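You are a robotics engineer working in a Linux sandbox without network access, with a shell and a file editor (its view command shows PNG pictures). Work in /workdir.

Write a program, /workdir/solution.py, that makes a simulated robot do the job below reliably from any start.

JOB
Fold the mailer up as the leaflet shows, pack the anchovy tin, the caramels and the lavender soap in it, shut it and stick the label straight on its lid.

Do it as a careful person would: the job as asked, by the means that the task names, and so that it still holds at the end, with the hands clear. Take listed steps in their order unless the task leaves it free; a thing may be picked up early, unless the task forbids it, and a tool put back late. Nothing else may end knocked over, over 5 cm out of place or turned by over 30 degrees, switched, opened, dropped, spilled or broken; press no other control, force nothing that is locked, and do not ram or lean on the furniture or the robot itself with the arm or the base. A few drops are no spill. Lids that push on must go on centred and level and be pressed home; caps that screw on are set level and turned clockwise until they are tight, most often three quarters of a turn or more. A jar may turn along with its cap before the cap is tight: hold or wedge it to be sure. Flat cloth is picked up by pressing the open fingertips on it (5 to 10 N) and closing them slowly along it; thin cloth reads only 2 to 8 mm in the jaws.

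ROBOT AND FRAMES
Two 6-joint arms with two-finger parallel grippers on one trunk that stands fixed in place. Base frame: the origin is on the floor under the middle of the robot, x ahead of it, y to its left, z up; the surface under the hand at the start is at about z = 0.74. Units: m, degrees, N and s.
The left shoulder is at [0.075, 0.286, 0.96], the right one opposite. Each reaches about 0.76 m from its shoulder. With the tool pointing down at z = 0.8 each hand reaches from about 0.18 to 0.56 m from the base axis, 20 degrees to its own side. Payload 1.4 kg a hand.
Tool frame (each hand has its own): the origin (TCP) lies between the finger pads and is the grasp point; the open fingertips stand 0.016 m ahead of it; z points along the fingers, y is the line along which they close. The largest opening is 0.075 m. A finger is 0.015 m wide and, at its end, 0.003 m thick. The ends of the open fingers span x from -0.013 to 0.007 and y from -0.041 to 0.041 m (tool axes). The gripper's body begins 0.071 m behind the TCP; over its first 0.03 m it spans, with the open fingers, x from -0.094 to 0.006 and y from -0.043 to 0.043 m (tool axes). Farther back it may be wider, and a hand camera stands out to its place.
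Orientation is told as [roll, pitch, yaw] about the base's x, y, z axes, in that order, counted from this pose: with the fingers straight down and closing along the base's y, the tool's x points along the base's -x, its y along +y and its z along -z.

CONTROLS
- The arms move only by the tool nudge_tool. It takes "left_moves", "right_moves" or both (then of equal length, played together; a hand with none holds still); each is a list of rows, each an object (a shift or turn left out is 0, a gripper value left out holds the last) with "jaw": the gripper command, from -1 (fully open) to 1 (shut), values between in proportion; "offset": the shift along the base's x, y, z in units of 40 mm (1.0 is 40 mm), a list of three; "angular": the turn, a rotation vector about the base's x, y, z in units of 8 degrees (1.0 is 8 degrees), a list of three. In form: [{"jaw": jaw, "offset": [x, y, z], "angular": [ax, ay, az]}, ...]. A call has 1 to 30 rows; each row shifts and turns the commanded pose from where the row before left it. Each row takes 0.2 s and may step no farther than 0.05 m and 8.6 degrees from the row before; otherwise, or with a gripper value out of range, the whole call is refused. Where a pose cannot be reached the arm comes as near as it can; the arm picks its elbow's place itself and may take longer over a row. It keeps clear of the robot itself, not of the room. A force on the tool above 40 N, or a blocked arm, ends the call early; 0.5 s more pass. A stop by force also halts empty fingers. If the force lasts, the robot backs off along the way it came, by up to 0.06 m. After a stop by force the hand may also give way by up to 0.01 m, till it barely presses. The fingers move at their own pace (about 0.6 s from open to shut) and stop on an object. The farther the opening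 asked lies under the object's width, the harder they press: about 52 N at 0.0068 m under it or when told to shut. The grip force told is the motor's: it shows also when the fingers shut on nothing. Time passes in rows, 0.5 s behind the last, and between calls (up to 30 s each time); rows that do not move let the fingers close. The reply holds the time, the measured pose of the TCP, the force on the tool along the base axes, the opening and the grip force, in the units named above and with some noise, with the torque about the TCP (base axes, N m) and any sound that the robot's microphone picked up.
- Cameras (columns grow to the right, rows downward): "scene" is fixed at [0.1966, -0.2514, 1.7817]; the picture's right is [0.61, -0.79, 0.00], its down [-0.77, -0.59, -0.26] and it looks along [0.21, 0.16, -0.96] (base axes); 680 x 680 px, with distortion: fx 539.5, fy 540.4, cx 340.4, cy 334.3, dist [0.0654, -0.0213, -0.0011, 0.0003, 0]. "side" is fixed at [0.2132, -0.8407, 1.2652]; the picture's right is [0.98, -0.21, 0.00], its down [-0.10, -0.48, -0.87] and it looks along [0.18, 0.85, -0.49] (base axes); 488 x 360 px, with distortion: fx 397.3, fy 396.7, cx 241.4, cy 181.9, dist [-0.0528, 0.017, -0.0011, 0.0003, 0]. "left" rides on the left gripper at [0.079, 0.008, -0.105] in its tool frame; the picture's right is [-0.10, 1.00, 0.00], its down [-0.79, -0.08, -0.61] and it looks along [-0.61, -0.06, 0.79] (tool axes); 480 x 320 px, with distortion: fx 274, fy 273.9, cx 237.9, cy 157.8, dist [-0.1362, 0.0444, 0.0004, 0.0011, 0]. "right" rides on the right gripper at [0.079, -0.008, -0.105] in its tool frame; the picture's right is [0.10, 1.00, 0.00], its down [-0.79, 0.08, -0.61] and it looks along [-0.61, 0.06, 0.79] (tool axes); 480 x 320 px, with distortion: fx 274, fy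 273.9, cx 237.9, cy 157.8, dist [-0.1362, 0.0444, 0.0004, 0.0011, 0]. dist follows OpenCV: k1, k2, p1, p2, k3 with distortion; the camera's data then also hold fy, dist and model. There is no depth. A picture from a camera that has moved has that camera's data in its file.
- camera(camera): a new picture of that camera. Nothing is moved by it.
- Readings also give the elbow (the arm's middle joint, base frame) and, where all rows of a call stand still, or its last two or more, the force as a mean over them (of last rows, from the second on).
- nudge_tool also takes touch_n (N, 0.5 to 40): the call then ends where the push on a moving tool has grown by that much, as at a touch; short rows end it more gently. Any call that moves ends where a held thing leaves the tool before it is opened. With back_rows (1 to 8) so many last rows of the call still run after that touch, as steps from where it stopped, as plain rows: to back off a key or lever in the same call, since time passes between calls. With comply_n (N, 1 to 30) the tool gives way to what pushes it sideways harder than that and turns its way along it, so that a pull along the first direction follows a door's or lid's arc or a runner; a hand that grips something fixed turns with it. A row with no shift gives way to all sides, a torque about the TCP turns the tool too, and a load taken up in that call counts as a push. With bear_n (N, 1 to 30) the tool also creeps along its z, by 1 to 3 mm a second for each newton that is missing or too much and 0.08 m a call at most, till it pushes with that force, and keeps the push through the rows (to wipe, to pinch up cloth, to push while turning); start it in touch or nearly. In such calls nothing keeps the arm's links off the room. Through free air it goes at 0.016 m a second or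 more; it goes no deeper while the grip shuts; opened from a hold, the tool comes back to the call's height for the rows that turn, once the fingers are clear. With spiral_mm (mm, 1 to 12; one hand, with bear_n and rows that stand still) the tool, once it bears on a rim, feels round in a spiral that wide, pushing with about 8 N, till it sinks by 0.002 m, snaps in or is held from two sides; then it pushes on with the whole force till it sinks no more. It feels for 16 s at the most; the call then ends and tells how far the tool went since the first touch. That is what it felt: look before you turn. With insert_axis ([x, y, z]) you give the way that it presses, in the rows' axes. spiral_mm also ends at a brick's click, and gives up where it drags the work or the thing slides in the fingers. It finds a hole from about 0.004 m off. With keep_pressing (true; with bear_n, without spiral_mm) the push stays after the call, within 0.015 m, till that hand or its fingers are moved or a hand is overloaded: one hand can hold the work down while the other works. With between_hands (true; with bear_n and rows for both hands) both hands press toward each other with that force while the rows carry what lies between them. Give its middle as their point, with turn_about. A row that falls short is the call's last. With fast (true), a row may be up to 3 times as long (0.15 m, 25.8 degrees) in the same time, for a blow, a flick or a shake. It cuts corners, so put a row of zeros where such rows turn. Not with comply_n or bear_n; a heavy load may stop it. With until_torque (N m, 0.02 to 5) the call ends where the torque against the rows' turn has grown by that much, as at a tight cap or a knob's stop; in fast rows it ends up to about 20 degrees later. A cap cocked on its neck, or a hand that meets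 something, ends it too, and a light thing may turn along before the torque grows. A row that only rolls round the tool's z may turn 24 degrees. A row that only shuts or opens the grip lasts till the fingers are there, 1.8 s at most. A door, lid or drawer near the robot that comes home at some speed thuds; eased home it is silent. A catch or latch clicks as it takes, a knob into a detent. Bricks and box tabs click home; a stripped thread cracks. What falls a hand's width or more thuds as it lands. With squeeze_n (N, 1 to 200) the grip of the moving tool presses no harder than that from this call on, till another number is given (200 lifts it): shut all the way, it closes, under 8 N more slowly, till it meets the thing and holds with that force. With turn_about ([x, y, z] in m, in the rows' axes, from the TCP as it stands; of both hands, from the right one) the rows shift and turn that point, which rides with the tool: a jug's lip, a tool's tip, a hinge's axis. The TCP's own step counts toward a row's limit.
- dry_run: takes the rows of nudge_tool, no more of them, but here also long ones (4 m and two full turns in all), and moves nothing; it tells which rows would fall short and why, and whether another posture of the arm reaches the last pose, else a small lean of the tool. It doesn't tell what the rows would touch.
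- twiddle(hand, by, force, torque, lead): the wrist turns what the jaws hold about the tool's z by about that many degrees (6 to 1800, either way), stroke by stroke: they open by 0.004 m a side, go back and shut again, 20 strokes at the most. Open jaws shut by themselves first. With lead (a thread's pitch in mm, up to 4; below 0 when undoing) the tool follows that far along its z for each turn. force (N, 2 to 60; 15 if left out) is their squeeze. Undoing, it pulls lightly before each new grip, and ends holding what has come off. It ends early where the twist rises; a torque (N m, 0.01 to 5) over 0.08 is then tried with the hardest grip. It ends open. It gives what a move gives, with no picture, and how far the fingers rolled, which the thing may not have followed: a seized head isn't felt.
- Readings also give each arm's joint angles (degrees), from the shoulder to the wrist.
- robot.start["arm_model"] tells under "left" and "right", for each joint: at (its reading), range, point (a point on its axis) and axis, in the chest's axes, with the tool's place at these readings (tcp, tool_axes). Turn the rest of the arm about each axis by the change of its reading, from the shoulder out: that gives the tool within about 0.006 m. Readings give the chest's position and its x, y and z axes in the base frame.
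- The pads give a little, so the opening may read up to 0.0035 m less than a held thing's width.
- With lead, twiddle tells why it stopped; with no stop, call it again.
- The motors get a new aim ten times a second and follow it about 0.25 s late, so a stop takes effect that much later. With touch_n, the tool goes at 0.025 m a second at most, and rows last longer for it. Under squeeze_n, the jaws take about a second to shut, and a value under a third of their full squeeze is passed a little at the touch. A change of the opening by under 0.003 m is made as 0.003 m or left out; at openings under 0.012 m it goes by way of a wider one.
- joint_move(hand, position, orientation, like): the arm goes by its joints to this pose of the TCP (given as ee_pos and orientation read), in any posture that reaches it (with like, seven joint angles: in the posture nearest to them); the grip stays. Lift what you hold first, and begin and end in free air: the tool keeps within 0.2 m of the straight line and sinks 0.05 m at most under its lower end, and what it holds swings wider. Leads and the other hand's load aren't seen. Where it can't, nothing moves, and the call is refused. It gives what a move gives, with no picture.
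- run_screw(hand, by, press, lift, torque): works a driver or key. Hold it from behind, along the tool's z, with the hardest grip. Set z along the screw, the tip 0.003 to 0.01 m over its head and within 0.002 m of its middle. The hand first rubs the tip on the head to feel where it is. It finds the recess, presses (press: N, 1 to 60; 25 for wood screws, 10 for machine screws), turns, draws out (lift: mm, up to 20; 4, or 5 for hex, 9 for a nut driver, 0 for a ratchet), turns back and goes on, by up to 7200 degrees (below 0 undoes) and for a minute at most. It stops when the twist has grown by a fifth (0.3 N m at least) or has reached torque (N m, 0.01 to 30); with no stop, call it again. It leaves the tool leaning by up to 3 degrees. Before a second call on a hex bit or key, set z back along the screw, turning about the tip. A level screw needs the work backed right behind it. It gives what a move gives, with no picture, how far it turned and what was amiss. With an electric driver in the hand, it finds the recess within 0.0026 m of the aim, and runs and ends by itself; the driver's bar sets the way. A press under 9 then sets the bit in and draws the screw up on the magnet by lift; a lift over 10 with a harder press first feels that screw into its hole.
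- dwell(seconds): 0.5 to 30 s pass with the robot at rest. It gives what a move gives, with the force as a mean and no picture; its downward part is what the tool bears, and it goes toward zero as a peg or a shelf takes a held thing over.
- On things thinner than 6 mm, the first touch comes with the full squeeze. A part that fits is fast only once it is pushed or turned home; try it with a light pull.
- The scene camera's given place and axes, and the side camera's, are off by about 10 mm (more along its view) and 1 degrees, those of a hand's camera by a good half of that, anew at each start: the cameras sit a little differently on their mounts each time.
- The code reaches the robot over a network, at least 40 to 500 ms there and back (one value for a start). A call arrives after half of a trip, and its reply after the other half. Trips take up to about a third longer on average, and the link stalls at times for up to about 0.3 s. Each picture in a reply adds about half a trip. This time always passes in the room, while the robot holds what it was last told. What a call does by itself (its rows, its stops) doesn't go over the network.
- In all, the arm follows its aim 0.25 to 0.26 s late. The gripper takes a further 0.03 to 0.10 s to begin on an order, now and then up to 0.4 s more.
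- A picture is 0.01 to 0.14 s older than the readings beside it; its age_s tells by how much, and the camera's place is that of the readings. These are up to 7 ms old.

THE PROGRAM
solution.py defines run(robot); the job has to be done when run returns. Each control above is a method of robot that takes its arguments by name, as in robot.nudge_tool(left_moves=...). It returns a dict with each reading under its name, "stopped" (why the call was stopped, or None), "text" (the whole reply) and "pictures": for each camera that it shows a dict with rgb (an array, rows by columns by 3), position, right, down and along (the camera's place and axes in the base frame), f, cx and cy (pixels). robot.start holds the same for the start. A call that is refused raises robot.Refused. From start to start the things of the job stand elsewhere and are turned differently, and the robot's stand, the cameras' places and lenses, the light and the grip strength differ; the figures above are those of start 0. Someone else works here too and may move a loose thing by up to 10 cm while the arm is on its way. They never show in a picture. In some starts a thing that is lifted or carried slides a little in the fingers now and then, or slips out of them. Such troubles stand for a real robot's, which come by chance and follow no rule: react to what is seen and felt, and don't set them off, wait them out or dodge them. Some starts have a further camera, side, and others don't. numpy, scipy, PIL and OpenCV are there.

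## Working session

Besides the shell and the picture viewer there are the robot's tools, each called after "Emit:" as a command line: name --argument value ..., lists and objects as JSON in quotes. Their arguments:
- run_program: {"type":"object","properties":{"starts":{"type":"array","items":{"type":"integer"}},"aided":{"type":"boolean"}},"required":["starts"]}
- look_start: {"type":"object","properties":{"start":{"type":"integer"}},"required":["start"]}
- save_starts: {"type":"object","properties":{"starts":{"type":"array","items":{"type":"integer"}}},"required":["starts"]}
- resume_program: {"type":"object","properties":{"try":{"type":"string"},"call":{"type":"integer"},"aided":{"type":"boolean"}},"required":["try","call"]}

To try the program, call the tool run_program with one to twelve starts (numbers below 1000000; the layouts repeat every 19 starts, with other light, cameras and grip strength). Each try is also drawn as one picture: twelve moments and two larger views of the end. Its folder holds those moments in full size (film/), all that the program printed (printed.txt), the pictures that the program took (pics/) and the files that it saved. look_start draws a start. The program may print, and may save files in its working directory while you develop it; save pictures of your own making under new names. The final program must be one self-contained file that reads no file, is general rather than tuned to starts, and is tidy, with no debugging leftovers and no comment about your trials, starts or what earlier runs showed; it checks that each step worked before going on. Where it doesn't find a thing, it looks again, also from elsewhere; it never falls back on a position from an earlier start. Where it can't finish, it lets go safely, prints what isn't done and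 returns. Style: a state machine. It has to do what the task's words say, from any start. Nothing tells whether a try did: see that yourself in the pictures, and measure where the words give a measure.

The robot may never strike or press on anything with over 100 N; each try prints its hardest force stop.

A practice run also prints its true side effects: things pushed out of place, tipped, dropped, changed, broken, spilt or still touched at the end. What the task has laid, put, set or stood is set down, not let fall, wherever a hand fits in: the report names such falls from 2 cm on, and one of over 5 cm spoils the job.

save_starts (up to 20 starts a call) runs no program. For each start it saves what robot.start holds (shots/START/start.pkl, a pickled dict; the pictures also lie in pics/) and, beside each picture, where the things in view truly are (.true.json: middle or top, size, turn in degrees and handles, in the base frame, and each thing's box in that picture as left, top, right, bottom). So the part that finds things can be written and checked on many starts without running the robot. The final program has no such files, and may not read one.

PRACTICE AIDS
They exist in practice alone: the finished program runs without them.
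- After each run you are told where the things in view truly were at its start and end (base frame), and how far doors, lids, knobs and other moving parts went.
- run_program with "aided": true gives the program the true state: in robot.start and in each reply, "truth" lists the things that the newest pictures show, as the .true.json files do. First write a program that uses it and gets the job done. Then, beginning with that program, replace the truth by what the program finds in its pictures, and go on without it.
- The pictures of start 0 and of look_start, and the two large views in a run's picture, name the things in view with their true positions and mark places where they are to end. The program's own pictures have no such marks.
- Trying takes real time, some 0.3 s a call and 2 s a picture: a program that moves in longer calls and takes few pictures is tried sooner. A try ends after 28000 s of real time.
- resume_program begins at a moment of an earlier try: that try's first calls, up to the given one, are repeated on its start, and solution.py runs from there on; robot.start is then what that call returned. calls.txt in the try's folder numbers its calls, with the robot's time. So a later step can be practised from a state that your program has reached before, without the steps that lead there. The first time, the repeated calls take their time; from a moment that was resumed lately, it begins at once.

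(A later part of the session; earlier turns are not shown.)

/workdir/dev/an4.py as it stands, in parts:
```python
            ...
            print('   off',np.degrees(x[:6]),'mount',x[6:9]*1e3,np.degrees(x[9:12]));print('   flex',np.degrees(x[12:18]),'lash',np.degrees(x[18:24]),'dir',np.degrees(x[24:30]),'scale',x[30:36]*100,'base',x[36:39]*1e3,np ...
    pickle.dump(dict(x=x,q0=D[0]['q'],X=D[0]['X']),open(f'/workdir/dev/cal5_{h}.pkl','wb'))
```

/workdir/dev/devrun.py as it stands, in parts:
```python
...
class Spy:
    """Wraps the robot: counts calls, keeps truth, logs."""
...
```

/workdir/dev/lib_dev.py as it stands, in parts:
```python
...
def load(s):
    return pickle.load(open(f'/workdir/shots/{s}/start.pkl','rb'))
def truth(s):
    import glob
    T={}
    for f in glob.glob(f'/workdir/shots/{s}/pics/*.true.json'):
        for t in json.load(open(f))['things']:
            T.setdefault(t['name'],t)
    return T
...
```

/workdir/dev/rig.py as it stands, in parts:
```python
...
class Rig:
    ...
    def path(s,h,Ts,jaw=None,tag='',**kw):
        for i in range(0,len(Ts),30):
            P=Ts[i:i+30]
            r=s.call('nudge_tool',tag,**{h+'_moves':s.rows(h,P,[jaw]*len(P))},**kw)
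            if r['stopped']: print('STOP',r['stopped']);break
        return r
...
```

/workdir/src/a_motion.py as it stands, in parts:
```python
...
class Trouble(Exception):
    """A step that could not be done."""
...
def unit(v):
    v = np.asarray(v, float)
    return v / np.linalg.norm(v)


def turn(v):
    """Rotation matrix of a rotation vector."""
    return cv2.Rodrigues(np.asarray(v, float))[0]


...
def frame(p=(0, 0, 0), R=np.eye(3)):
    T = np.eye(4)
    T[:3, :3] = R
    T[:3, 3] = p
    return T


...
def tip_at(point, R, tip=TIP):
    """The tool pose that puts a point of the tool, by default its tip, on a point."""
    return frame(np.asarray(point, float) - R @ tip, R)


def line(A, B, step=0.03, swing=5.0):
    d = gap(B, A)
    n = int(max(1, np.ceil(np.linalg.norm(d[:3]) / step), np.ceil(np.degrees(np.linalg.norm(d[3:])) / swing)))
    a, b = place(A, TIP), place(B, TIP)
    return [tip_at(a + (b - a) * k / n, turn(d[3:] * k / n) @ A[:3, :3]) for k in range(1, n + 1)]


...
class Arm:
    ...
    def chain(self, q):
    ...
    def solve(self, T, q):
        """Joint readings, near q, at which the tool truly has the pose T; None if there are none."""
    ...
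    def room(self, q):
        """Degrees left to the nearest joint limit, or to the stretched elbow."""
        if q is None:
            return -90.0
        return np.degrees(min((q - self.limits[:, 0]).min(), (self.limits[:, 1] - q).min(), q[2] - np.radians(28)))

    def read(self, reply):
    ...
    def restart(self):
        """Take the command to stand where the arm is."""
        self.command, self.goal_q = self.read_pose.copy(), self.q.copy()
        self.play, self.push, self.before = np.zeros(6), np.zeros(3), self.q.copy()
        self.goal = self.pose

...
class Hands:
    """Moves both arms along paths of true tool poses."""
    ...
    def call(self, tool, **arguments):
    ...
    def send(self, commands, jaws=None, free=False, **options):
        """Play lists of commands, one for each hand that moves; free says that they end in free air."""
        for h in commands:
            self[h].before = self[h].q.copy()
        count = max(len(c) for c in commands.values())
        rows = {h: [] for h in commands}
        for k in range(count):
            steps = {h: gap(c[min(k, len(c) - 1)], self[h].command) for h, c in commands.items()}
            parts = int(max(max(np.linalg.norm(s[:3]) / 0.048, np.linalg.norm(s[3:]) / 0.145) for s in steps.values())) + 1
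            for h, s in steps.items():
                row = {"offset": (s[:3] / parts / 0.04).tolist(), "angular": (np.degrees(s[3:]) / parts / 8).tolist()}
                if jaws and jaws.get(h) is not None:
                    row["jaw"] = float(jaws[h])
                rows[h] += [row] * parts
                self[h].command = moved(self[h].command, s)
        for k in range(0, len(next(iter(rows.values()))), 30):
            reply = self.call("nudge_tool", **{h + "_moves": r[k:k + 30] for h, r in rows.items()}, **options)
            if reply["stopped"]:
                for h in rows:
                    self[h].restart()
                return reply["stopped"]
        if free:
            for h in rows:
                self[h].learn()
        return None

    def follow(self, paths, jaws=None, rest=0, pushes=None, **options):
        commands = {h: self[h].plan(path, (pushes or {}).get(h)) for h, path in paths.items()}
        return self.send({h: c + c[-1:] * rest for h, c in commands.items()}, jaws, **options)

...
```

View /workdir/runs/012_start5/film.png

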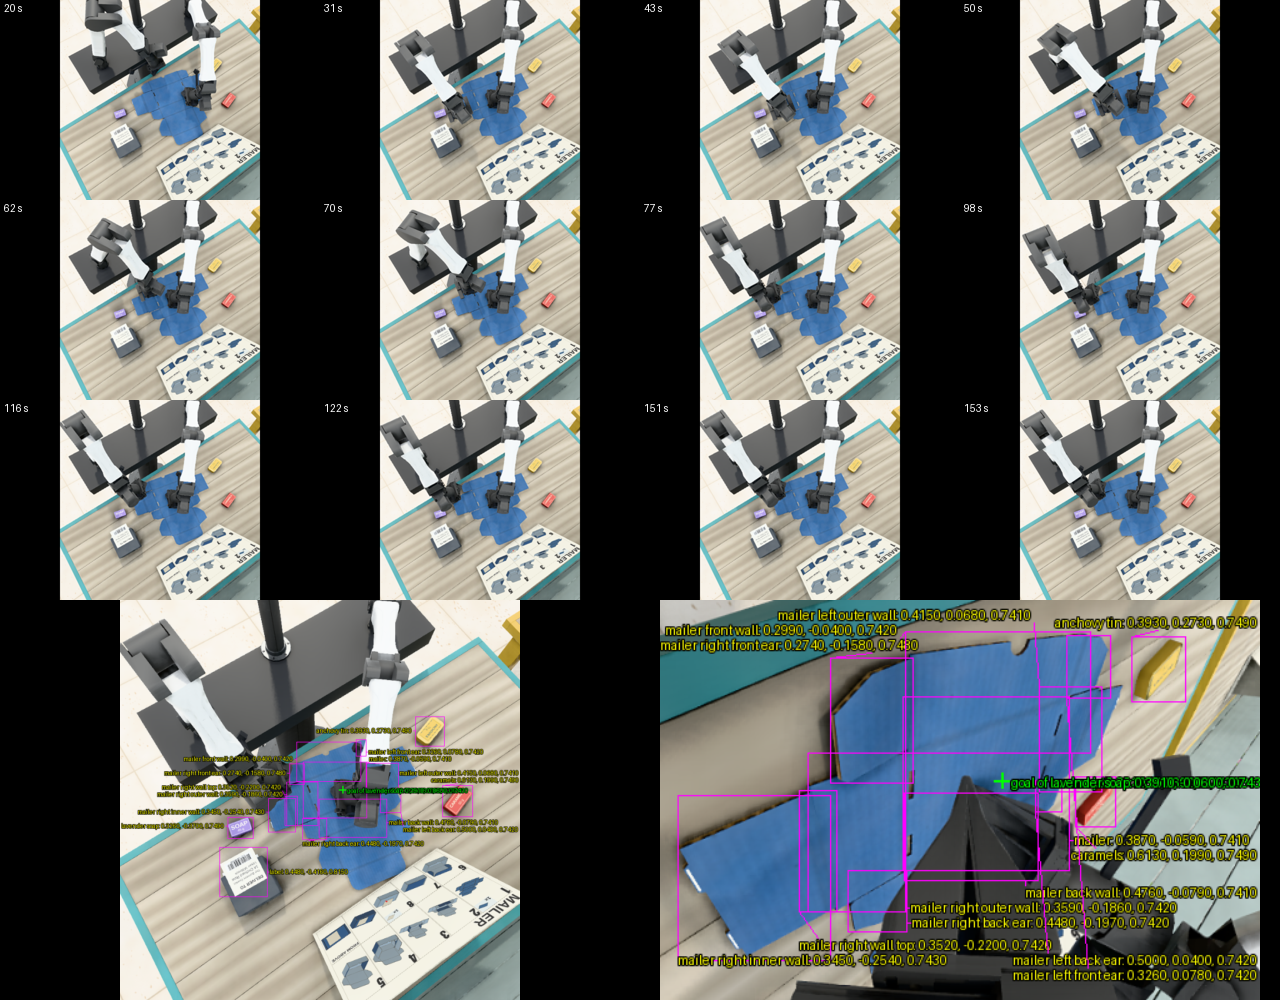

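```bash
cd /workdir; cat > solution.py <<'E'
import sys; sys.path.insert(0,'/workdir/dev')
from devrun import *
from sol import *
def run(robot):
    spy=Spy(robot);hs=Hands(spy);out=[]
    home={h:tip_at([0.33,0.25*SIDE[h],0.9],aim(0)) for h in HANDS}
    hs.follow({h:line(hs[h].goal,home[h]) for h in HANDS},{h:SHUT for h in HANDS},rest=3)
    def rows(h,poses):
        T=hs[h].command;r=[]
        for P in poses:
            s=gap(P,T);T=P;r.append({"offset":(s[:3]/0.04).tolist(),"angular":(np.degrees(s[3:])/8).tolist()})
        return r
    def dry(**p):
        r=robot.dry_run(**{h+'_moves':rows(h,v) for h,v in p.items()});return r['text']
    for yaw in (0,90,-90,170):
        for y,z in ((-0.12,0.745),(-0.12,0.8),(0.0,0.745)):
            R=aim(yaw)
            P=[tip_at([0.33,y,z],R)]+[tip_at([x,y,z],R) for x in np.arange(0.30,0.13,-0.01)]
            print(yaw,y,z,dry(right=P)[:330].replace('\n',' | '))
    for yl,yr in ((0,0),(90,-90),(-90,90)):
        ys=np.arange(0.16,0.0,-0.01)
        print('hh',yl,yr,dry(left=[tip_at([0.36,y,0.745],aim(yl)) for y in ys],right=[tip_at([0.36,-y,0.745],aim(yr)) for y in ys])[:400].replace('\n',' | '))
E
```

```text
(no output)
```

Emit:
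run_program --starts '[5]'

```text
start 5: the program ran to its end; ended at 7 s after 16 calls; force stops 0; side effects: none; picture: runs/013_start5/film.png
truly, at the start (base frame, m): mailer middle [0.387, -0.059, 0.741], turned -102.0 degrees; anchovy tin middle [0.393, 0.273, 0.749], turned -74.0 degrees; mailer inside top [0.391, -0.06, 0.743], turned -102.0 degrees; caramels middle [0.613, 0.199, 0.749], turned 107.0 degrees; lavender soap middle [0.326, -0.37, 0.749], turned 77.0 degrees; label middle [0.448, -0.416, 0.815], turned -95.0 degrees; mailer left front ear middle [0.326, 0.078, 0.741], turned to -0.0 degrees (shut 90.0, open 0.0); mailer front wall middle [0.299, -0.04, 0.741], turned to 0.0 degrees (shut 90.0, open 0.0); mailer left outer wall middle [0.415, 0.068, 0.741], turned to -0.0 degrees (shut 90.0, open 0.0); mailer right front ear middle [0.274, -0.159, 0.741], turned to -0.0 degrees (shut 90.0, open 0.0); mailer left wall top middle [0.422, 0.102, 0.741], turned to 0.0 degrees (shut 90.0, open 0.0); mailer right outer wall middle [0.359, -0.186, 0.741], turned to -0.0 degrees (shut 90.0, open 0.0); mailer right wall top middle [0.352, -0.22, 0.741], turned to 0.0 degrees (shut 90.0, open 0.0); mailer left inner wall middle [0.429, 0.135, 0.741], turned to 0.0 degrees (shut 90.0, open 0.0); mailer right inner wall middle [0.345, -0.254, 0.741], turned to 0.0 degrees (shut 90.0, open 0.0); mailer right back ear middle [0.448, -0.197, 0.741], turned to 0.0 degrees (shut 90.0, open 0.0)
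truly, at the end (base frame, m): mailer middle [0.387, -0.059, 0.741], turned -102.0 degrees; anchovy tin middle [0.393, 0.273, 0.749], turned -74.0 degrees; mailer inside top [0.391, -0.06, 0.743], turned -102.0 degrees; caramels middle [0.613, 0.199, 0.749], turned 107.0 degrees; lavender soap middle [0.326, -0.37, 0.749], turned 77.0 degrees; label middle [0.448, -0.416, 0.815], turned -95.0 degrees; mailer right inner wall middle [0.345, -0.254, 0.741], turned to 0.0 degrees (shut 90.0, open 0.0); mailer right wall top middle [0.352, -0.22, 0.741], turned to 0.0 degrees (shut 90.0, open 0.0); mailer right outer wall middle [0.359, -0.186, 0.741], turned to -0.0 degrees (shut 90.0, open 0.0); mailer right front ear middle [0.274, -0.159, 0.741], turned to -0.0 degrees (shut 90.0, open 0.0); mailer right back ear middle [0.448, -0.197, 0.741], turned to 0.0 degrees (shut 90.0, open 0.0); mailer left inner wall middle [0.429, 0.135, 0.741], turned to 0.0 degrees (shut 90.0, open 0.0); mailer left front ear middle [0.326, 0.078, 0.741], turned to -0.0 degrees (shut 90.0, open 0.0); mailer left wall top middle [0.422, 0.102, 0.741], turned to 0.0 degrees (shut 90.0, open 0.0); mailer left outer wall middle [0.415, 0.068, 0.741], turned to -0.0 degrees (shut 90.0, open 0.0); label feeder middle [0.484, -0.419, 0.777], turned -95.0 degrees
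truly, parts that move: mailer left front ear turns from 90 (shut) to 0 (open) degrees: -0 at the start, -0 to -0 on the way, -0 at the end; mailer front wall turns from 90 (shut) to 0 (open) degrees: 0 at the start, 0 to 0 on the way, 0 at the end; mailer left outer wall turns from 90 (shut) to 0 (open) degrees: -0 at the start, -0 to -0 on the way, -0 at the end; mailer right front ear turns from 90 (shut) to 0 (open) degrees: -0 at the start, -0 to -0 on the way, -0 at the end; mailer left wall top turns from 90 (shut) to 0 (open) degrees: 0 at the start, 0 to 0 on the way, 0 at the end; mailer right outer wall turns from 90 (shut) to 0 (open) degrees: -0 at the start, -0 to -0 on the way, -0 at the end; mailer right wall top turns from 90 (shut) to 0 (open) degrees: 0 at the start, 0 to 0 on the way, 0 at the end; mailer left inner wall turns from 90 (shut) to 0 (open) degrees: 0 at the start, 0 to 0 on the way, 0 at the end
ould fall short: row 2, 3, 4, 5, 6, 7, 8, 9, 10, 11, 12, 13, 14, 15, 16, 17, 18 (row 2: joint 6 at its end (1 is at the shoulder); short by 0.011 m and 0.0 degrees; no clear posture reaches the last pose from here)
-90 -0.12 0.8 right hand would fall short: row 2, 3, 4, 5, 6, 7, 8, 9, 10, 11, 12, 13, 14, 15, 16, 17, 18 (row 2: joint 6 at its end (1 is at the shoulder); short by 0.011 m and 0.0 degrees; no clear posture reaches the last pose from here)
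-90 0.0 0.745 right hand would fall short: row 1, 2, 3, 4, 5, 6, 7, 8, 9, 10, 11, 12, 13, 14, 15, 16, 17, 18 (row 1: joint 6 at its end (1 is at the shoulder); short by 0.035 m and 11.0 degrees; no clear posture reaches the last pose from here)
170 -0.12 0.745 right hand would fall short: row 1, 2, 3, 4, 5, 6, 7, 8, 9, 10, 11, 12, 13, 14, 15, 16, 17, 18 (row 1: joint 6 at its end (1 is at the shoulder); short by 0.014 m and 12.0 degrees; no clear posture reaches the last pose from here)
170 -0.12 0.8 right hand would fall short: row 1, 2, 3, 4, 5, 6, 10, 11, 12, 13, 14, 15, 16, 17, 18 (row 1: joint 6 at its end (1 is at the shoulder); short by 0.011 m and 12.0 degrees; no clear posture reaches the last pose from here)
170 0.0 0.745 right hand would fall short: row 7, 8, 9, 10, 11, 12, 13, 14, 15, 16, 17, 18 (row 7: the arm would meet the robot's body; short by 0.012 m and 0.0 degrees; no clear posture reaches the last pose from here)
hh 0 0 left hand would fall short: row 11, 12 (row 11: the arm would meet the other arm; short by 0.011 m and 0.0 degrees; another posture of the arm reaches the last pose) | right hand would fall short: row 10, 11 (row 10: the arm would meet the other arm; short by 0.01 m and 0.0 degrees; another posture of the arm reaches the last pose)
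hh 90 -90 left hand would fall short: row 8, 9, 10, 11, 12, 13, 14, 15, 16 (row 8: joint 6 at its end (1 is at the shoulder); short by 0.005 m and 0.0 degrees; no clear posture reaches the last pose from here; it does with the tool turned by [-21.0, 21.0, 0.0] degrees about the base axes) | right hand would fall short: row 9, 10, 11, 12, 13, 14, 15, 16 (row 9: joint 6 at its end (1 is at the shoulder); short 
hh -90 90 left hand would fall short: row 5, 6, 7 (row 5: the arm would meet the other arm; short by 0.009 m and 0.0 degrees; another posture of the arm reaches the last pose) | right hand would fall short: row 6, 7 (row 6: the arm would meet the other arm; short by 0.009 m and 0.0 degrees; another posture of the arm reaches the last pose)
```

```bash
cd /workdir; head -7 runs/013_start5/printed.txt | cut -c1-260; python3 - <<'E'
import pickle,numpy as np
st=pickle.load(open('/workdir/shots/5/start.pkl','rb'))
m=st['arm_model']['right']
for k in m: print(k,np.round(m[k],3).tolist())
E
```

```text
0 -0.12 0.745 right hand would fall short: row 16, 17, 18 (row 16: the arm would meet the robot's body; short by 0.01 m and 0.0 degrees; no clear posture reaches the last pose from here)
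0 -0.12 0.8 right hand would fall short: row 16, 17, 18 (row 16: the arm would meet the robot's body; short by 0.01 m and 0.0 degrees; no clear posture reaches the last pose from here)
0 0.0 0.745 right hand would fall short: row 16, 17, 18 (row 16: the arm would meet the robot's body; short by 0.01 m and 0.0 degrees; no clear posture reaches the last pose from here)
90 -0.12 0.745 right hand would fall short: row 12, 13, 14, 15, 16, 17, 18 (row 12: the arm would meet the robot's body; short by 0.007 m and 0.0 degrees; no clear posture reaches the last pose from here)
90 -0.12 0.8 right hand would fall short: row 15, 16, 17, 18 (row 15: the arm would meet the robot's body; short by 0.013 m and 0.0 degrees; no clear posture reaches the last pose from here)
90 0.0 0.745 right hand would fall short: row 12, 13, 14, 15, 16, 17, 18 (row 12: the arm would meet the robot's body; short by 0.007 m and 0.0 degrees; no clear posture reaches the last pose from here)
-90 -0.12 0.745 right hand would fall short: row 2, 3, 4, 5, 6, 7, 8, 9, 10, 11, 12, 13, 14, 15, 16, 17, 18 (row 2: joint 6 at its end (1 is at the shoulder); short by 0.011 m and 0.0 degrees; no clear posture reaches the last pose from here)
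at [25.45, 6.39, 0.0, 93.5, 80.14, 89.37, 25.0]
range [[-148.0, 173.0], [-88.0, 118.0], [0.0, 0.0], [2.0, 175.0], [-88.0, 88.0], [2.0, 178.0], [-118.0, 118.0]]
point [[0.06, -0.3, -0.041], [0.078, -0.291, 0.0], [0.078, -0.291, 0.0], [0.105, -0.279, 0.262], [0.332, -0.171, 0.279], [0.368, -0.154, 0.205], [0.332, -0.17, 0.17]]
axis [[0.0, 0.0, 1.0], [-0.43, 0.903, 0.0], [0.0, 0.0, 0.0], [-0.43, 0.903, 0.0], [-0.43, 0.903, 0.0], [-0.903, -0.43, 0.0], [-0.005, 0.01, -1.0]]Traceback (most recent call last):
  File "<stdin>", line 4, in <module>
    return _wrapfunc(a, 'round', decimals=decimals, out=out)
    return _wrapit(obj, method, *args, **kwds)
    result = getattr(arr, method)(*args, **kwds)
numpy._core._exceptions._UFuncOutputCastingError: Cannot cast ufunc 'multiply' output from dtype('float64') to dtype('bool') with casting rule 'same_kind'
```

```bash
cd /workdir; python3 - <<'E'
s=open('src/a_motion.py').read()
s=s.replace('''                return reply["stopped"]
        if free:''','''                return reply["stopped"]
            if "out of reach" in reply["text"]:
                for h in rows:
                    self[h].restart()
                raise Trouble("an arm fell short of its path")
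        if free:''')
open('src/a_motion.py','w').write(s)
s=open('solution.py').read()
E
cp runs/012_start5/solution.py solution.py; sed -i 's/R=aim(0,0,40)/R=aim(0,-5,27)/' solution.py
```

```text
(no output)
```

Emit:
resume_program --try "runs/011_start5" --call 34 --aided true

```text
start 5: the program ran to its end; ended at 154 s after 25 calls; force stops 0; side effects: gp box is still touched; gp box right front ear is still touched; picture: runs/014_start5/film.png
truly, at the start (base frame, m): mailer middle [0.387, -0.059, 0.741], turned -102.0 degrees; anchovy tin middle [0.393, 0.273, 0.749], turned -74.0 degrees; mailer inside top [0.391, -0.06, 0.743], turned -102.0 degrees; caramels middle [0.613, 0.199, 0.749], turned 107.0 degrees; lavender soap middle [0.326, -0.37, 0.749], turned 77.0 degrees; label middle [0.448, -0.416, 0.815], turned -95.0 degrees; mailer left front ear middle [0.326, 0.078, 0.741], turned to -0.0 degrees (shut 90.0, open 0.0); mailer front wall middle [0.299, -0.04, 0.741], turned to 0.0 degrees (shut 90.0, open 0.0); mailer left outer wall middle [0.415, 0.068, 0.741], turned to -0.0 degrees (shut 90.0, open 0.0); mailer right front ear middle [0.274, -0.159, 0.741], turned to -0.0 degrees (shut 90.0, open 0.0); mailer left wall top middle [0.422, 0.102, 0.741], turned to 0.0 degrees (shut 90.0, open 0.0); mailer right outer wall middle [0.359, -0.186, 0.741], turned to -0.0 degrees (shut 90.0, open 0.0); mailer right wall top middle [0.352, -0.22, 0.741], turned to 0.0 degrees (shut 90.0, open 0.0); mailer left inner wall middle [0.429, 0.135, 0.741], turned to 0.0 degrees (shut 90.0, open 0.0); mailer right inner wall middle [0.345, -0.254, 0.741], turned to 0.0 degrees (shut 90.0, open 0.0); mailer right back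 ear middle [0.448, -0.197, 0.741], turned to 0.0 degrees (shut 90.0, open 0.0)
truly, at the end (base frame, m): mailer middle [0.387, -0.059, 0.741], turned -102.0 degrees; anchovy tin middle [0.393, 0.273, 0.749], turned -74.0 degrees; mailer inside top [0.391, -0.06, 0.743], turned -102.0 degrees; caramels middle [0.613, 0.199, 0.749], turned 107.0 degrees; lavender soap middle [0.326, -0.37, 0.749], turned 77.0 degrees; label middle [0.448, -0.416, 0.815], turned -95.0 degrees; mailer right front ear middle [0.279, -0.135, 0.768], turned to 84.8 degrees (shut 90.0, open 0.0); mailer back wall middle [0.476, -0.079, 0.741], turned to 0.0 degrees (shut 90.0, open 0.0); mailer front wall middle [0.299, -0.04, 0.741], turned to 0.0 degrees (shut 90.0, open 0.0); mailer right outer wall middle [0.359, -0.186, 0.742], turned to 0.7 degrees (shut 90.0, open 0.0); mailer right wall top middle [0.352, -0.22, 0.742], turned to -0.0 degrees (shut 90.0, open 0.0); mailer right back ear middle [0.448, -0.197, 0.742], turned to 0.0 degrees (shut 90.0, open 0.0); mailer right inner wall middle [0.344, -0.254, 0.743], turned to 0.2 degrees (shut 90.0, open 0.0); mailer left outer wall middle [0.415, 0.068, 0.741], turned to 0.0 degrees (shut 90.0, open 0.0); mailer left back ear middle [0.5, 0.04, 0.742], turned to 0.0 degrees (shut 90.0, open 0.0); mailer left front ear middle [0.326, 0.078, 0.742], turned to 0.0 degrees (shut 90.0, open 0.0)
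truly, parts that move: mailer left front ear turns from 90 (shut) to 0 (open) degrees: -0 at the start, -0 to -0 on the way, 0 at the end; mailer front wall turns from 90 (shut) to 0 (open) degrees: 0 at the start, 0 to 0 on the way, 0 at the end; mailer left outer wall turns from 90 (shut) to 0 (open) degrees: -0 at the start, -0 to -0 on the way, 0 at the end; mailer right front ear turns from 90 (shut) to 0 (open) degrees: -0 at the start, -0 to 144 on the way, 84.8 at the end; mailer left wall top turns from 90 (shut) to 0 (open) degrees: 0 at the start, 0 to 0 on the way, 0 at the end; mailer right outer wall turns from 90 (shut) to 0 (open) degrees: -0 at the start, -0 to 0.7 on the way, 0.7 at the end; mailer right wall top turns from 90 (shut) to 0 (open) degrees: 0 at the start, 0 to 0 on the way, -0 at the end; mailer left inner wall turns from 90 (shut) to 0 (open) degrees: 0 at the start, 0 to 0 on the way, 0 at the end
[37] under tip [ -88.8 -146.4    3.7] felt [-0.8  2.8 -3.7] | RFE=12 ROW=1 | 387 -59 741 y-12 t0
[38] A 45 tip [ -87.9 -137.6   24.3] felt [-1.6  4.5 -3.9] | RFE=35 ROW=1 | 387 -59 741 y-12 t0
[39]   back tip [ -89.  -146.3    1.6] felt [-0.5  3.7 -1.7] | RFE=10 ROW=1 | 387 -59 741 y-12 t0
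[40] A 45 tip [ -88.1 -136.4   25.6] felt [-1.   4.1 -3.1] | RFE=37 ROW=1 | 387 -59 741 y-12 t0
[41] held tip [ -88.3 -135.5   26.8] felt [-0.3  3.5 -1.8] | RFE=38 ROW=1 | 387 -59 741 y-12 t0
[42]   back tip [ -89.2 -146.2    1.4] felt [-0.5  3.1 -0.8] | RFE=10 ROW=1 | 387 -59 741 y-12 t0
[43] A 70 tip [ -88.8 -119.6   36. ] felt [-0.2  1.8  0.8] | RFE=60 ROW=1 | 387 -59 741 y-12 t0
[44]   back tip [ -90.9 -138.     5.3] felt [ 0.2  0.9 -1.1] | RFE=28 ROW=1 | 387 -59 741 y-12 t0
[45] A 90 tip [ -89.6 -100.4   40.4] felt [ 0.1 -0.3  1.5] | RFE=83 ROW=1 | 387 -59 741 y-12 t0
[46]   back tip [ -90.5 -133.5   18.8] felt [ 0.2  0.1 -0.1] | RFE=41 ROW=1 | 387 -59 741 y-12 t0
[47] A 90 tip [ -89.8 -100.7   41.7] felt [-0.2  0.8 -0.7] | RFE=83 ROW=1 | 387 -59 741 y-12 t0
[48] held tip [-89.6 -99.5  41.9] felt [ 0.3 -0.1  1. ] | RFE=85 ROW=1 | 387 -59 741 y-12 t0
[49]   back tip [ -91.1 -133.8   19.7] felt [0.4 0.1 0.2] | RFE=49 ROW=1 | 387 -59 741 y-12 t0
[50] A 110 tip [-91.3 -86.4  41.6] felt [ 0.2  0.7 -0.2] | RFE=104 ROW=1 | 387 -59 741 y-12 t0
[51]   back tip [ -89.4 -125.7   31.2] felt [-0.   0.8 -1. ] | RFE=54 ROW=1 | 387 -59 741 y-12 t0
[52] A 130 tip [-91.9 -72.1  36.5] felt [0.5 0.1 0.6] | RFE=125 ROW=1 | 387 -59 741 y-12 t0
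[53]   back tip [ -87.3 -111.3   39.7] felt [ 0.1 -0.9  1.5] | RFE=70 ROW=1 | 387 -59 741 y-12 t0
[54] A 150 tip [-91.8 -61.5  27.4] felt [ 0.4  1.2 -1.4] | RFE=144 ROW=1 | 387 -59 741 y-12 t0
[55]   back tip [-86.3 -98.1  43.6] felt [-0.2  0.1  0.1] | RFE=87 ROW=1 | 387 -59 741 y-12 t0
[56] later tip [-88.  -99.9  43.8] felt [-0.5  1.  -1.2] | RFE=85 ROW=1 | 387 -59 741 y-12 t0
[59] later tip [-88.  -99.9  43.8] felt [-0.5  1.  -1.2] | RFE=85 ROW=1 | 387 -59 741 y-12 t0
```

```bash
cd /workdir; python3 - <<'E'
s=open('solution.py').read()
a=s.index("        last=10");b=s.index("    finally")
s=s[:a]+'''        last=10
        ang=lambda:spy.truth['mailer right front ear']['now']
        for A,hold in ((95,0),(95,0),(95,3),(95,10),(95,30),(95,30),(125,0),(125,10),(125,30),(155,0),(155,10),(155,30),(172,0),(172,10)):
            hs.follow({'right':[P(a) for a in np.linspace(last,A,8)]},rest=1);a0=ang()
            if hold: hs.call('dwell',seconds=hold)
            a1=ang()
            last=A*0.5-25
            hs.follow({'right':[P(a) for a in np.linspace(A,last,8)]});a2=ang()
            hs.call('dwell',seconds=10);print(A,hold,'at',a0,a1,'free',a2,'later',ang())
'''+s[b:]
open('solution.py','w').write(s)
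E
```

```text
(no output)
```

Emit:
resume_program --try "runs/011_start5" --call 34 --aided true

```text
start 5: the program ran to its end; ended at 465 s after 54 calls; force stops 0; side effects: gp box is still touched; picture: runs/015_start5/film.png
truly, at the start (base frame, m): mailer middle [0.387, -0.059, 0.741], turned -102.0 degrees; anchovy tin middle [0.393, 0.273, 0.749], turned -74.0 degrees; mailer inside top [0.391, -0.06, 0.743], turned -102.0 degrees; caramels middle [0.613, 0.199, 0.749], turned 107.0 degrees; lavender soap middle [0.326, -0.37, 0.749], turned 77.0 degrees; label middle [0.448, -0.416, 0.815], turned -95.0 degrees; mailer left front ear middle [0.326, 0.078, 0.741], turned to -0.0 degrees (shut 90.0, open 0.0); mailer front wall middle [0.299, -0.04, 0.741], turned to 0.0 degrees (shut 90.0, open 0.0); mailer left outer wall middle [0.415, 0.068, 0.741], turned to -0.0 degrees (shut 90.0, open 0.0); mailer right front ear middle [0.274, -0.159, 0.741], turned to -0.0 degrees (shut 90.0, open 0.0); mailer left wall top middle [0.422, 0.102, 0.741], turned to 0.0 degrees (shut 90.0, open 0.0); mailer right outer wall middle [0.359, -0.186, 0.741], turned to -0.0 degrees (shut 90.0, open 0.0); mailer right wall top middle [0.352, -0.22, 0.741], turned to 0.0 degrees (shut 90.0, open 0.0); mailer left inner wall middle [0.429, 0.135, 0.741], turned to 0.0 degrees (shut 90.0, open 0.0); mailer right inner wall middle [0.345, -0.254, 0.741], turned to 0.0 degrees (shut 90.0, open 0.0); mailer right back ear middle [0.448, -0.197, 0.741], turned to 0.0 degrees (shut 90.0, open 0.0)
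truly, at the end (base frame, m): mailer middle [0.387, -0.059, 0.741], turned -102.0 degrees; anchovy tin middle [0.393, 0.273, 0.749], turned -74.0 degrees; mailer inside top [0.391, -0.06, 0.743], turned -102.0 degrees; caramels middle [0.613, 0.199, 0.749], turned 107.0 degrees; lavender soap middle [0.326, -0.37, 0.749], turned 77.0 degrees; label middle [0.448, -0.416, 0.815], turned -95.0 degrees; mailer right front ear middle [0.281, -0.128, 0.767], turned to 101.2 degrees (shut 90.0, open 0.0); mailer back wall middle [0.476, -0.079, 0.741], turned to 0.0 degrees (shut 90.0, open 0.0); mailer front wall middle [0.299, -0.04, 0.741], turned to 0.0 degrees (shut 90.0, open 0.0); mailer right outer wall middle [0.359, -0.186, 0.742], turned to 0.6 degrees (shut 90.0, open 0.0); mailer right wall top middle [0.352, -0.22, 0.742], turned to -0.0 degrees (shut 90.0, open 0.0); mailer right inner wall middle [0.345, -0.254, 0.743], turned to 0.2 degrees (shut 90.0, open 0.0); mailer right back ear middle [0.448, -0.197, 0.741], turned to 0.0 degrees (shut 90.0, open 0.0); mailer left outer wall middle [0.415, 0.068, 0.741], turned to 0.0 degrees (shut 90.0, open 0.0); mailer left back ear middle [0.5, 0.04, 0.741], turned to 0.0 degrees (shut 90.0, open 0.0); mailer left front ear middle [0.326, 0.078, 0.742], turned to 0.0 degrees (shut 90.0, open 0.0)
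truly, parts that move: mailer left front ear turns from 90 (shut) to 0 (open) degrees: -0 at the start, -0 to -0 on the way, 0 at the end; mailer front wall turns from 90 (shut) to 0 (open) degrees: 0 at the start, 0 to 0.4 on the way, 0 at the end; mailer left outer wall turns from 90 (shut) to 0 (open) degrees: -0 at the start, -0 to -0 on the way, 0 at the end; mailer right front ear turns from 90 (shut) to 0 (open) degrees: -0 at the start, -0 to 169.8 on the way, 101.2 at the end; mailer left wall top turns from 90 (shut) to 0 (open) degrees: 0 at the start, 0 to 0 on the way, 0 at the end; mailer right outer wall turns from 90 (shut) to 0 (open) degrees: -0 at the start, -0 to 0.7 on the way, 0.6 at the end; mailer right wall top turns from 90 (shut) to 0 (open) degrees: 0 at the start, 0 to 0 on the way, -0 at the end; mailer left inner wall turns from 90 (shut) to 0 (open) degrees: 0 at the start, 0 to 0 on the way, 0 at the end
[37] under tip [ -90.4 -146.6    3.9] felt [-1.1  3.4 -5.3] | RFE=12 ROW=1 | 387 -59 741 y-12 t0
95 0 at 81.2 81.2 free 40.0 later 40.0
95 0 at 88.3 88.3 free 44.5 later 44.5
95 3 at 87.6 88.2 free 49.6 later 49.6
95 10 at 89.8 91.2 free 52.7 later 52.7
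95 30 at 87.9 92.5 free 53.6 later 53.6
95 30 at 88.7 93.0 free 54.0 later 54.0
125 0 at 120.2 120.2 free 61.5 later 61.5
125 10 at 120.0 121.2 free 71.4 later 71.4
125 30 at 120.6 123.1 free 72.8 later 72.8
155 0 at 151.6 151.6 free 80.7 later 80.7
155 10 at 151.2 152.0 free 90.8 later 90.8
155 30 at 150.4 152.0 free 91.0 later 90.9
172 0 at 169.8 169.8 free 96.0 later 95.9
172 10 at 168.7 168.9 free 101.2 later 101.2
```

```bash
cd /workdir; cat > solution.py <<'E'
import sys,re; sys.path.insert(0,'/workdir/dev')
from devrun import *
from sol import *
def run(robot):
    spy=Spy(robot);hs=Hands(spy);out=[];rng=np.random.default_rng(0)
    home={h:tip_at([0.33,0.25*SIDE[h],0.9],aim(0)) for h in HANDS}
    def rows(h,poses):
        T=hs[h].command;r=[]
        for P in poses:
            s=gap(P,T);T=P;r.append({"offset":(s[:3]/0.04).tolist(),"angular":(np.degrees(s[3:])/8).tolist()})
        return r
    def dry(**p): return robot.dry_run(**{h+'_moves':rows(h,v) for h,v in p.items()})['text']
    def ok(h,P):
        q=hs[h].q;Q=[]
        for T in P:
            q=hs[h].solve(T,q)
            if hs[h].room(q)<5: return None
            Q.append(q)
        return Q
    def rand(h): return aim(-SIDE[h]*rng.uniform(-70,150),rng.uniform(-15,45),-SIDE[h]*rng.uniform(-5,55))
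    for jaw in (SHUT,OPEN):
        hs.follow({h:line(hs[h].goal,home[h]) for h in HANDS},{h:jaw for h in HANDS},rest=4)
        n=0
        while n<170:
            pl=np.array([rng.uniform(0.3,0.45),rng.uniform(0.0,0.08),rng.uniform(0.745,0.85)]);RL,RR=rand('left'),rand('right')
            pr=pl+[rng.uniform(-.07,.07),0,rng.uniform(-.05,.05)];pr[2]=max(pr[2],0.745)
            ys=np.linspace(-0.24,0.02,30)
            L=[tip_at(pl,RL)]*30;R=[tip_at(pr+[0,y,0],RR) for y in ys]
            ql,qr=ok('left',L[:1]),ok('right',R)
            if ql is None or qr is None: continue
            out.append(dict(kind='hh',jaw=jaw,ql=ql[0],qr=qr,text=dry(left=L,right=R)));n+=1
        n=0
        while n<90:
            p=np.array([0,rng.uniform(-0.35,0.05),rng.uniform(0.745,0.85)]);RR=rand('right')
            R=[tip_at(p+[x,0,0],RR) for x in np.linspace(0.38,0.17,30)]
            qr=None
            for k in (30,25,20,15):
                qr=ok('right',R[:k])
                if qr: break
            if qr is None: continue
            out.append(dict(kind='body',jaw=jaw,ql=hs['left'].q,qr=qr,text=dry(right=R[:k])));n+=1
    pickle.dump(out,open('dry.pkl','wb'))
E
```

```text
(no output)
```

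Emit:
run_program --starts '[5]'

```text
start 5: the program ran to its end; ended at 145 s after 522 calls; force stops 0; side effects: none; picture: runs/016_start5/film.png
truly, at the start (base frame, m): mailer middle [0.387, -0.059, 0.741], turned -102.0 degrees; anchovy tin middle [0.393, 0.273, 0.749], turned -74.0 degrees; mailer inside top [0.391, -0.06, 0.743], turned -102.0 degrees; caramels middle [0.613, 0.199, 0.749], turned 107.0 degrees; lavender soap middle [0.326, -0.37, 0.749], turned 77.0 degrees; label middle [0.448, -0.416, 0.815], turned -95.0 degrees; mailer left front ear middle [0.326, 0.078, 0.741], turned to -0.0 degrees (shut 90.0, open 0.0); mailer front wall middle [0.299, -0.04, 0.741], turned to 0.0 degrees (shut 90.0, open 0.0); mailer left outer wall middle [0.415, 0.068, 0.741], turned to -0.0 degrees (shut 90.0, open 0.0); mailer right front ear middle [0.274, -0.159, 0.741], turned to -0.0 degrees (shut 90.0, open 0.0); mailer left wall top middle [0.422, 0.102, 0.741], turned to 0.0 degrees (shut 90.0, open 0.0); mailer right outer wall middle [0.359, -0.186, 0.741], turned to -0.0 degrees (shut 90.0, open 0.0); mailer right wall top middle [0.352, -0.22, 0.741], turned to 0.0 degrees (shut 90.0, open 0.0); mailer left inner wall middle [0.429, 0.135, 0.741], turned to 0.0 degrees (shut 90.0, open 0.0); mailer right inner wall middle [0.345, -0.254, 0.741], turned to 0.0 degrees (shut 90.0, open 0.0); mailer right back ear middle [0.448, -0.197, 0.741], turned to 0.0 degrees (shut 90.0, open 0.0)
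truly, at the end (base frame, m): mailer middle [0.387, -0.059, 0.741], turned -102.0 degrees; anchovy tin middle [0.393, 0.273, 0.749], turned -74.0 degrees; mailer inside top [0.391, -0.06, 0.743], turned -102.0 degrees; caramels middle [0.613, 0.199, 0.749], turned 107.0 degrees; lavender soap middle [0.326, -0.37, 0.749], turned 77.0 degrees; label middle [0.448, -0.416, 0.815], turned -95.0 degrees; mailer right inner wall middle [0.345, -0.254, 0.741], turned to 0.0 degrees (shut 90.0, open 0.0); mailer right wall top middle [0.352, -0.22, 0.741], turned to 0.0 degrees (shut 90.0, open 0.0); mailer right outer wall middle [0.359, -0.186, 0.741], turned to -0.0 degrees (shut 90.0, open 0.0); mailer right front ear middle [0.274, -0.159, 0.741], turned to -0.0 degrees (shut 90.0, open 0.0); mailer right back ear middle [0.448, -0.197, 0.741], turned to 0.0 degrees (shut 90.0, open 0.0); mailer left inner wall middle [0.429, 0.135, 0.741], turned to 0.0 degrees (shut 90.0, open 0.0); mailer left front ear middle [0.326, 0.078, 0.741], turned to -0.0 degrees (shut 90.0, open 0.0); mailer left wall top middle [0.422, 0.102, 0.741], turned to 0.0 degrees (shut 90.0, open 0.0); mailer left outer wall middle [0.415, 0.068, 0.741], turned to -0.0 degrees (shut 90.0, open 0.0); label feeder middle [0.484, -0.419, 0.777], turned -95.0 degrees
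truly, parts that move: mailer left front ear turns from 90 (shut) to 0 (open) degrees: -0 at the start, -0 to -0 on the way, -0 at the end; mailer front wall turns from 90 (shut) to 0 (open) degrees: 0 at the start, 0 to 0 on the way, 0 at the end; mailer left outer wall turns from 90 (shut) to 0 (open) degrees: -0 at the start, -0 to -0 on the way, -0 at the end; mailer right front ear turns from 90 (shut) to 0 (open) degrees: -0 at the start, -0 to -0 on the way, -0 at the end; mailer left wall top turns from 90 (shut) to 0 (open) degrees: 0 at the start, 0 to 0 on the way, 0 at the end; mailer right outer wall turns from 90 (shut) to 0 (open) degrees: -0 at the start, -0 to -0 on the way, -0 at the end; mailer right wall top turns from 90 (shut) to 0 (open) degrees: 0 at the start, 0 to 0 on the way, 0 at the end; mailer left inner wall turns from 90 (shut) to 0 (open) degrees: 0 at the start, 0 to 0 on the way, 0 at the end
```

```bash
cd /workdir/dev; cat > coll.py <<'E'
from devrun import *
from sol import *
import re,collections
st=pickle.load(open('/workdir/shots/5/start.pkl','rb'))
A={h:Arm(h,st) for h in HANDS}
D=pickle.load(open('/workdir/runs/016_start5/dry.pkl','rb'))
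def frames(arm,q):
    T,p,a=arm.chain(q)
    d=p[3]-p[2];d=d-a[3]*(d@a[3]);d=turn(a[3]*np.arctan2(0.06,0.245))@unit(d)
    fore=frame(p[3],np.c_[d,a[3],np.cross(d,a[3])])
    l4=frame(p[3],np.c_[-a[4],a[3],np.cross(-a[4],a[3])])
    l5=frame(p[5],np.c_[-a[4],np.cross(a[5],-a[4]),a[5]])
    return np.array([fore,l4,l5,T])
S_=[];c=collections.Counter()
for d in D:
    m=re.search(r'right hand would fall short.*?\(row (\d+): ([^;]*); short by ([\d.]+)',d['text'])
    why=m.group(2) if m else 'none';c[d['kind'],why]+=1
    k=int(m.group(1))-1 if m else None
    if m and ('meet' not in why or k==0): continue
    kind='hh' if (m and 'other' in why) else 'body' if m else d['kind']
    q=d['qr'][-1] if k is None else (d['qr'][k]+d['qr'][k-1])/2
    S_.append((kind,d['jaw']==OPEN,k is not None,frames(A['left'],d['ql']),frames(A['right'],q)))
print(c)
kind=np.array([s[0]=='hh' for s in S_]);op=np.array([s[1] for s in S_]);hit=np.array([s[2] for s in S_]);FL=np.array([s[3] for s in S_]);FR=np.array([s[4] for s in S_])
# link, x,y,z,r, mirrored, finger
M=[(0,-.18,0,0,.03,0,0),(0,-.13,0,0,.03,0,0),(0,-.085,0,0,.03,0,0),(0,-.04,0,0,.03,0,0),(1,0,.012,0,.033,1,0),(1,.03,0,-.04,.03,0,0),(1,.03,0,-.074,.035,0,0),(2,0,0,-.035,.033,0,0),
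   (3,-.044,0,-.14,.033,0,0),(3,-.044,0,-.11,.035,0,0),(3,-.075,.022,-.087,.022,1,0),(3,-.044,.024,-.087,.022,1,0),(3,-.012,.022,-.087,.022,1,0),
   (3,-.005,.012,-.055,.013,1,1),(3,-.035,.012,-.055,.013,1,1),(3,-.065,.012,-.06,.013,1,1),(3,-.002,.005,-.025,.009,1,1),(3,-.025,.005,-.025,.009,1,1),(3,-.003,.002,0,.009,1,1)]
M=np.array(M);link=M[:,0].astype(int)
def spheres(F,m):
    out=[];R=[]
    for s in (1,-1):
        for i in range(len(m)):
            if s<0 and not M[i,5]: continue
            p=np.tile(m[i,:3],(len(F),1));p[:,1]=s*(p[:,1]+0.0375*op*M[i,6])
            f=F[:,link[i]];out.append(np.einsum('nij,nj->ni',f[:,:3,:3],p)+f[:,:3,3]);R.append(m[i,3])
    return np.stack(out,1),np.array(R)
def dist(x):
    m=M[:,1:5]+x[:-3].reshape(-1,4)*0.008*np.c_[np.ones(len(M)),M[:,5],np.ones((len(M),2))]
    L,r=spheres(FL,m);R,_=spheres(FR,m)
    d=(np.linalg.norm(L[:,:,None]-R[:,None],axis=-1)-r[:,None]-r).reshape(len(L),-1).min(1)
    fx,top,bot=np.array([0.16,0.89,0.85])+x[-3:]*0.02
    e=np.stack([R[...,0]-fx,np.maximum(R[...,2]-top,bot-R[...,2])],-1)
    b=(np.linalg.norm(np.maximum(e,0),axis=-1)+np.minimum(e.max(-1),0)-r).min(1)
    return np.where(kind,d,b),m,(fx,top,bot)
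def f(x):
    d=dist(x)[0];return np.r_[np.where(hit,d,np.minimum(d,0))/0.004,x]
x=np.zeros(len(M)*4+3);d=dist(x)[0]
for k in (1,0): print('before',k,np.percentile(d[hit&(kind==k)],[2,10,50,90,98])*1e3)
r=least_squares(f,x,loss='soft_l1',max_nfev=40);d,m,b=dist(r.x)
for k in (1,0):
  for o in (0,1): print('after',k,o,(hit&(kind==k)&(op==o)).sum(),np.percentile(d[hit&(kind==k)&(op==o)],[2,10,50,90,98])*1e3)
print(np.c_[link,m*1e3,M[:,5:]],np.array(b)*1e3)
E
python3 coll.py
```

```text
Counter({('hh', 'none'): 177, ('hh', 'the arm would meet the other arm'): 153, ('body', "the arm would meet the robot's body"): 150, ('body', 'none'): 30, ('hh', "the arm would meet the robot's body"): 10})
before 1 [-30.3 -25.   -9.7  17.8  41.7]
before 0 [-23.8 -14.7   4.1  69.1  89.4]
after 1 0 79 [-10.7  -5.7   0.7  12.8  21.7]
after 1 1 74 [-7.4 -3.9  0.7  6.9 26.1]
after 0 0 71 [-5.6 -3.8  0.2  6.1 10.9]
after 0 1 80 [-4.9 -3.2  0.   5.   7.8]
[[   0.  -180.     0.     0.    30.     0.     0. ]
 [   0.  -130.     0.     0.    30.     0.     0. ]
 [   0.   -85.     0.     0.    30.     0.     0. ]
 [   0.   -40.     0.     0.    30.     0.     0. ]
 [   1.     0.    12.     0.    33.     1.     0. ]
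 [   1.    30.     0.   -40.    30.     0.     0. ]
 [   1.    38.3    0.   -68.6   32.6    0.     0. ]
 [   2.     6.     0.   -30.7    9.7    0.     0. ]
 [   3.    -9.3    0.  -126.9    8.7    0.     0. ]
 [   3.   -54.9    0.  -134.    10.8    0.     0. ]
 [   3.   -94.    41.8  -98.2   10.9    1.     0. ]
 [   3.   -43.4   46.6  -89.4    7.7    1.     0. ]
 [   3.    41.6   27.8 -103.1   10.2    1.     0. ]
 [   3.    -1.6   -0.   -52.7    6.1    1.     1. ]
 [   3.   -37.4   20.2  -55.3    6.1    1.     1. ]
 [   3.   -85.3   22.1  -55.3    7.7    1.     1. ]
 [   3.     3.    11.4  -19.1    5.     1.     1. ]
 [   3.   -20.6   12.6  -28.7    5.2    1.     1. ]
 [   3.     2.4    8.9    5.5    5.1    1.     1. ]] [245.7 855.3 861.8]
```

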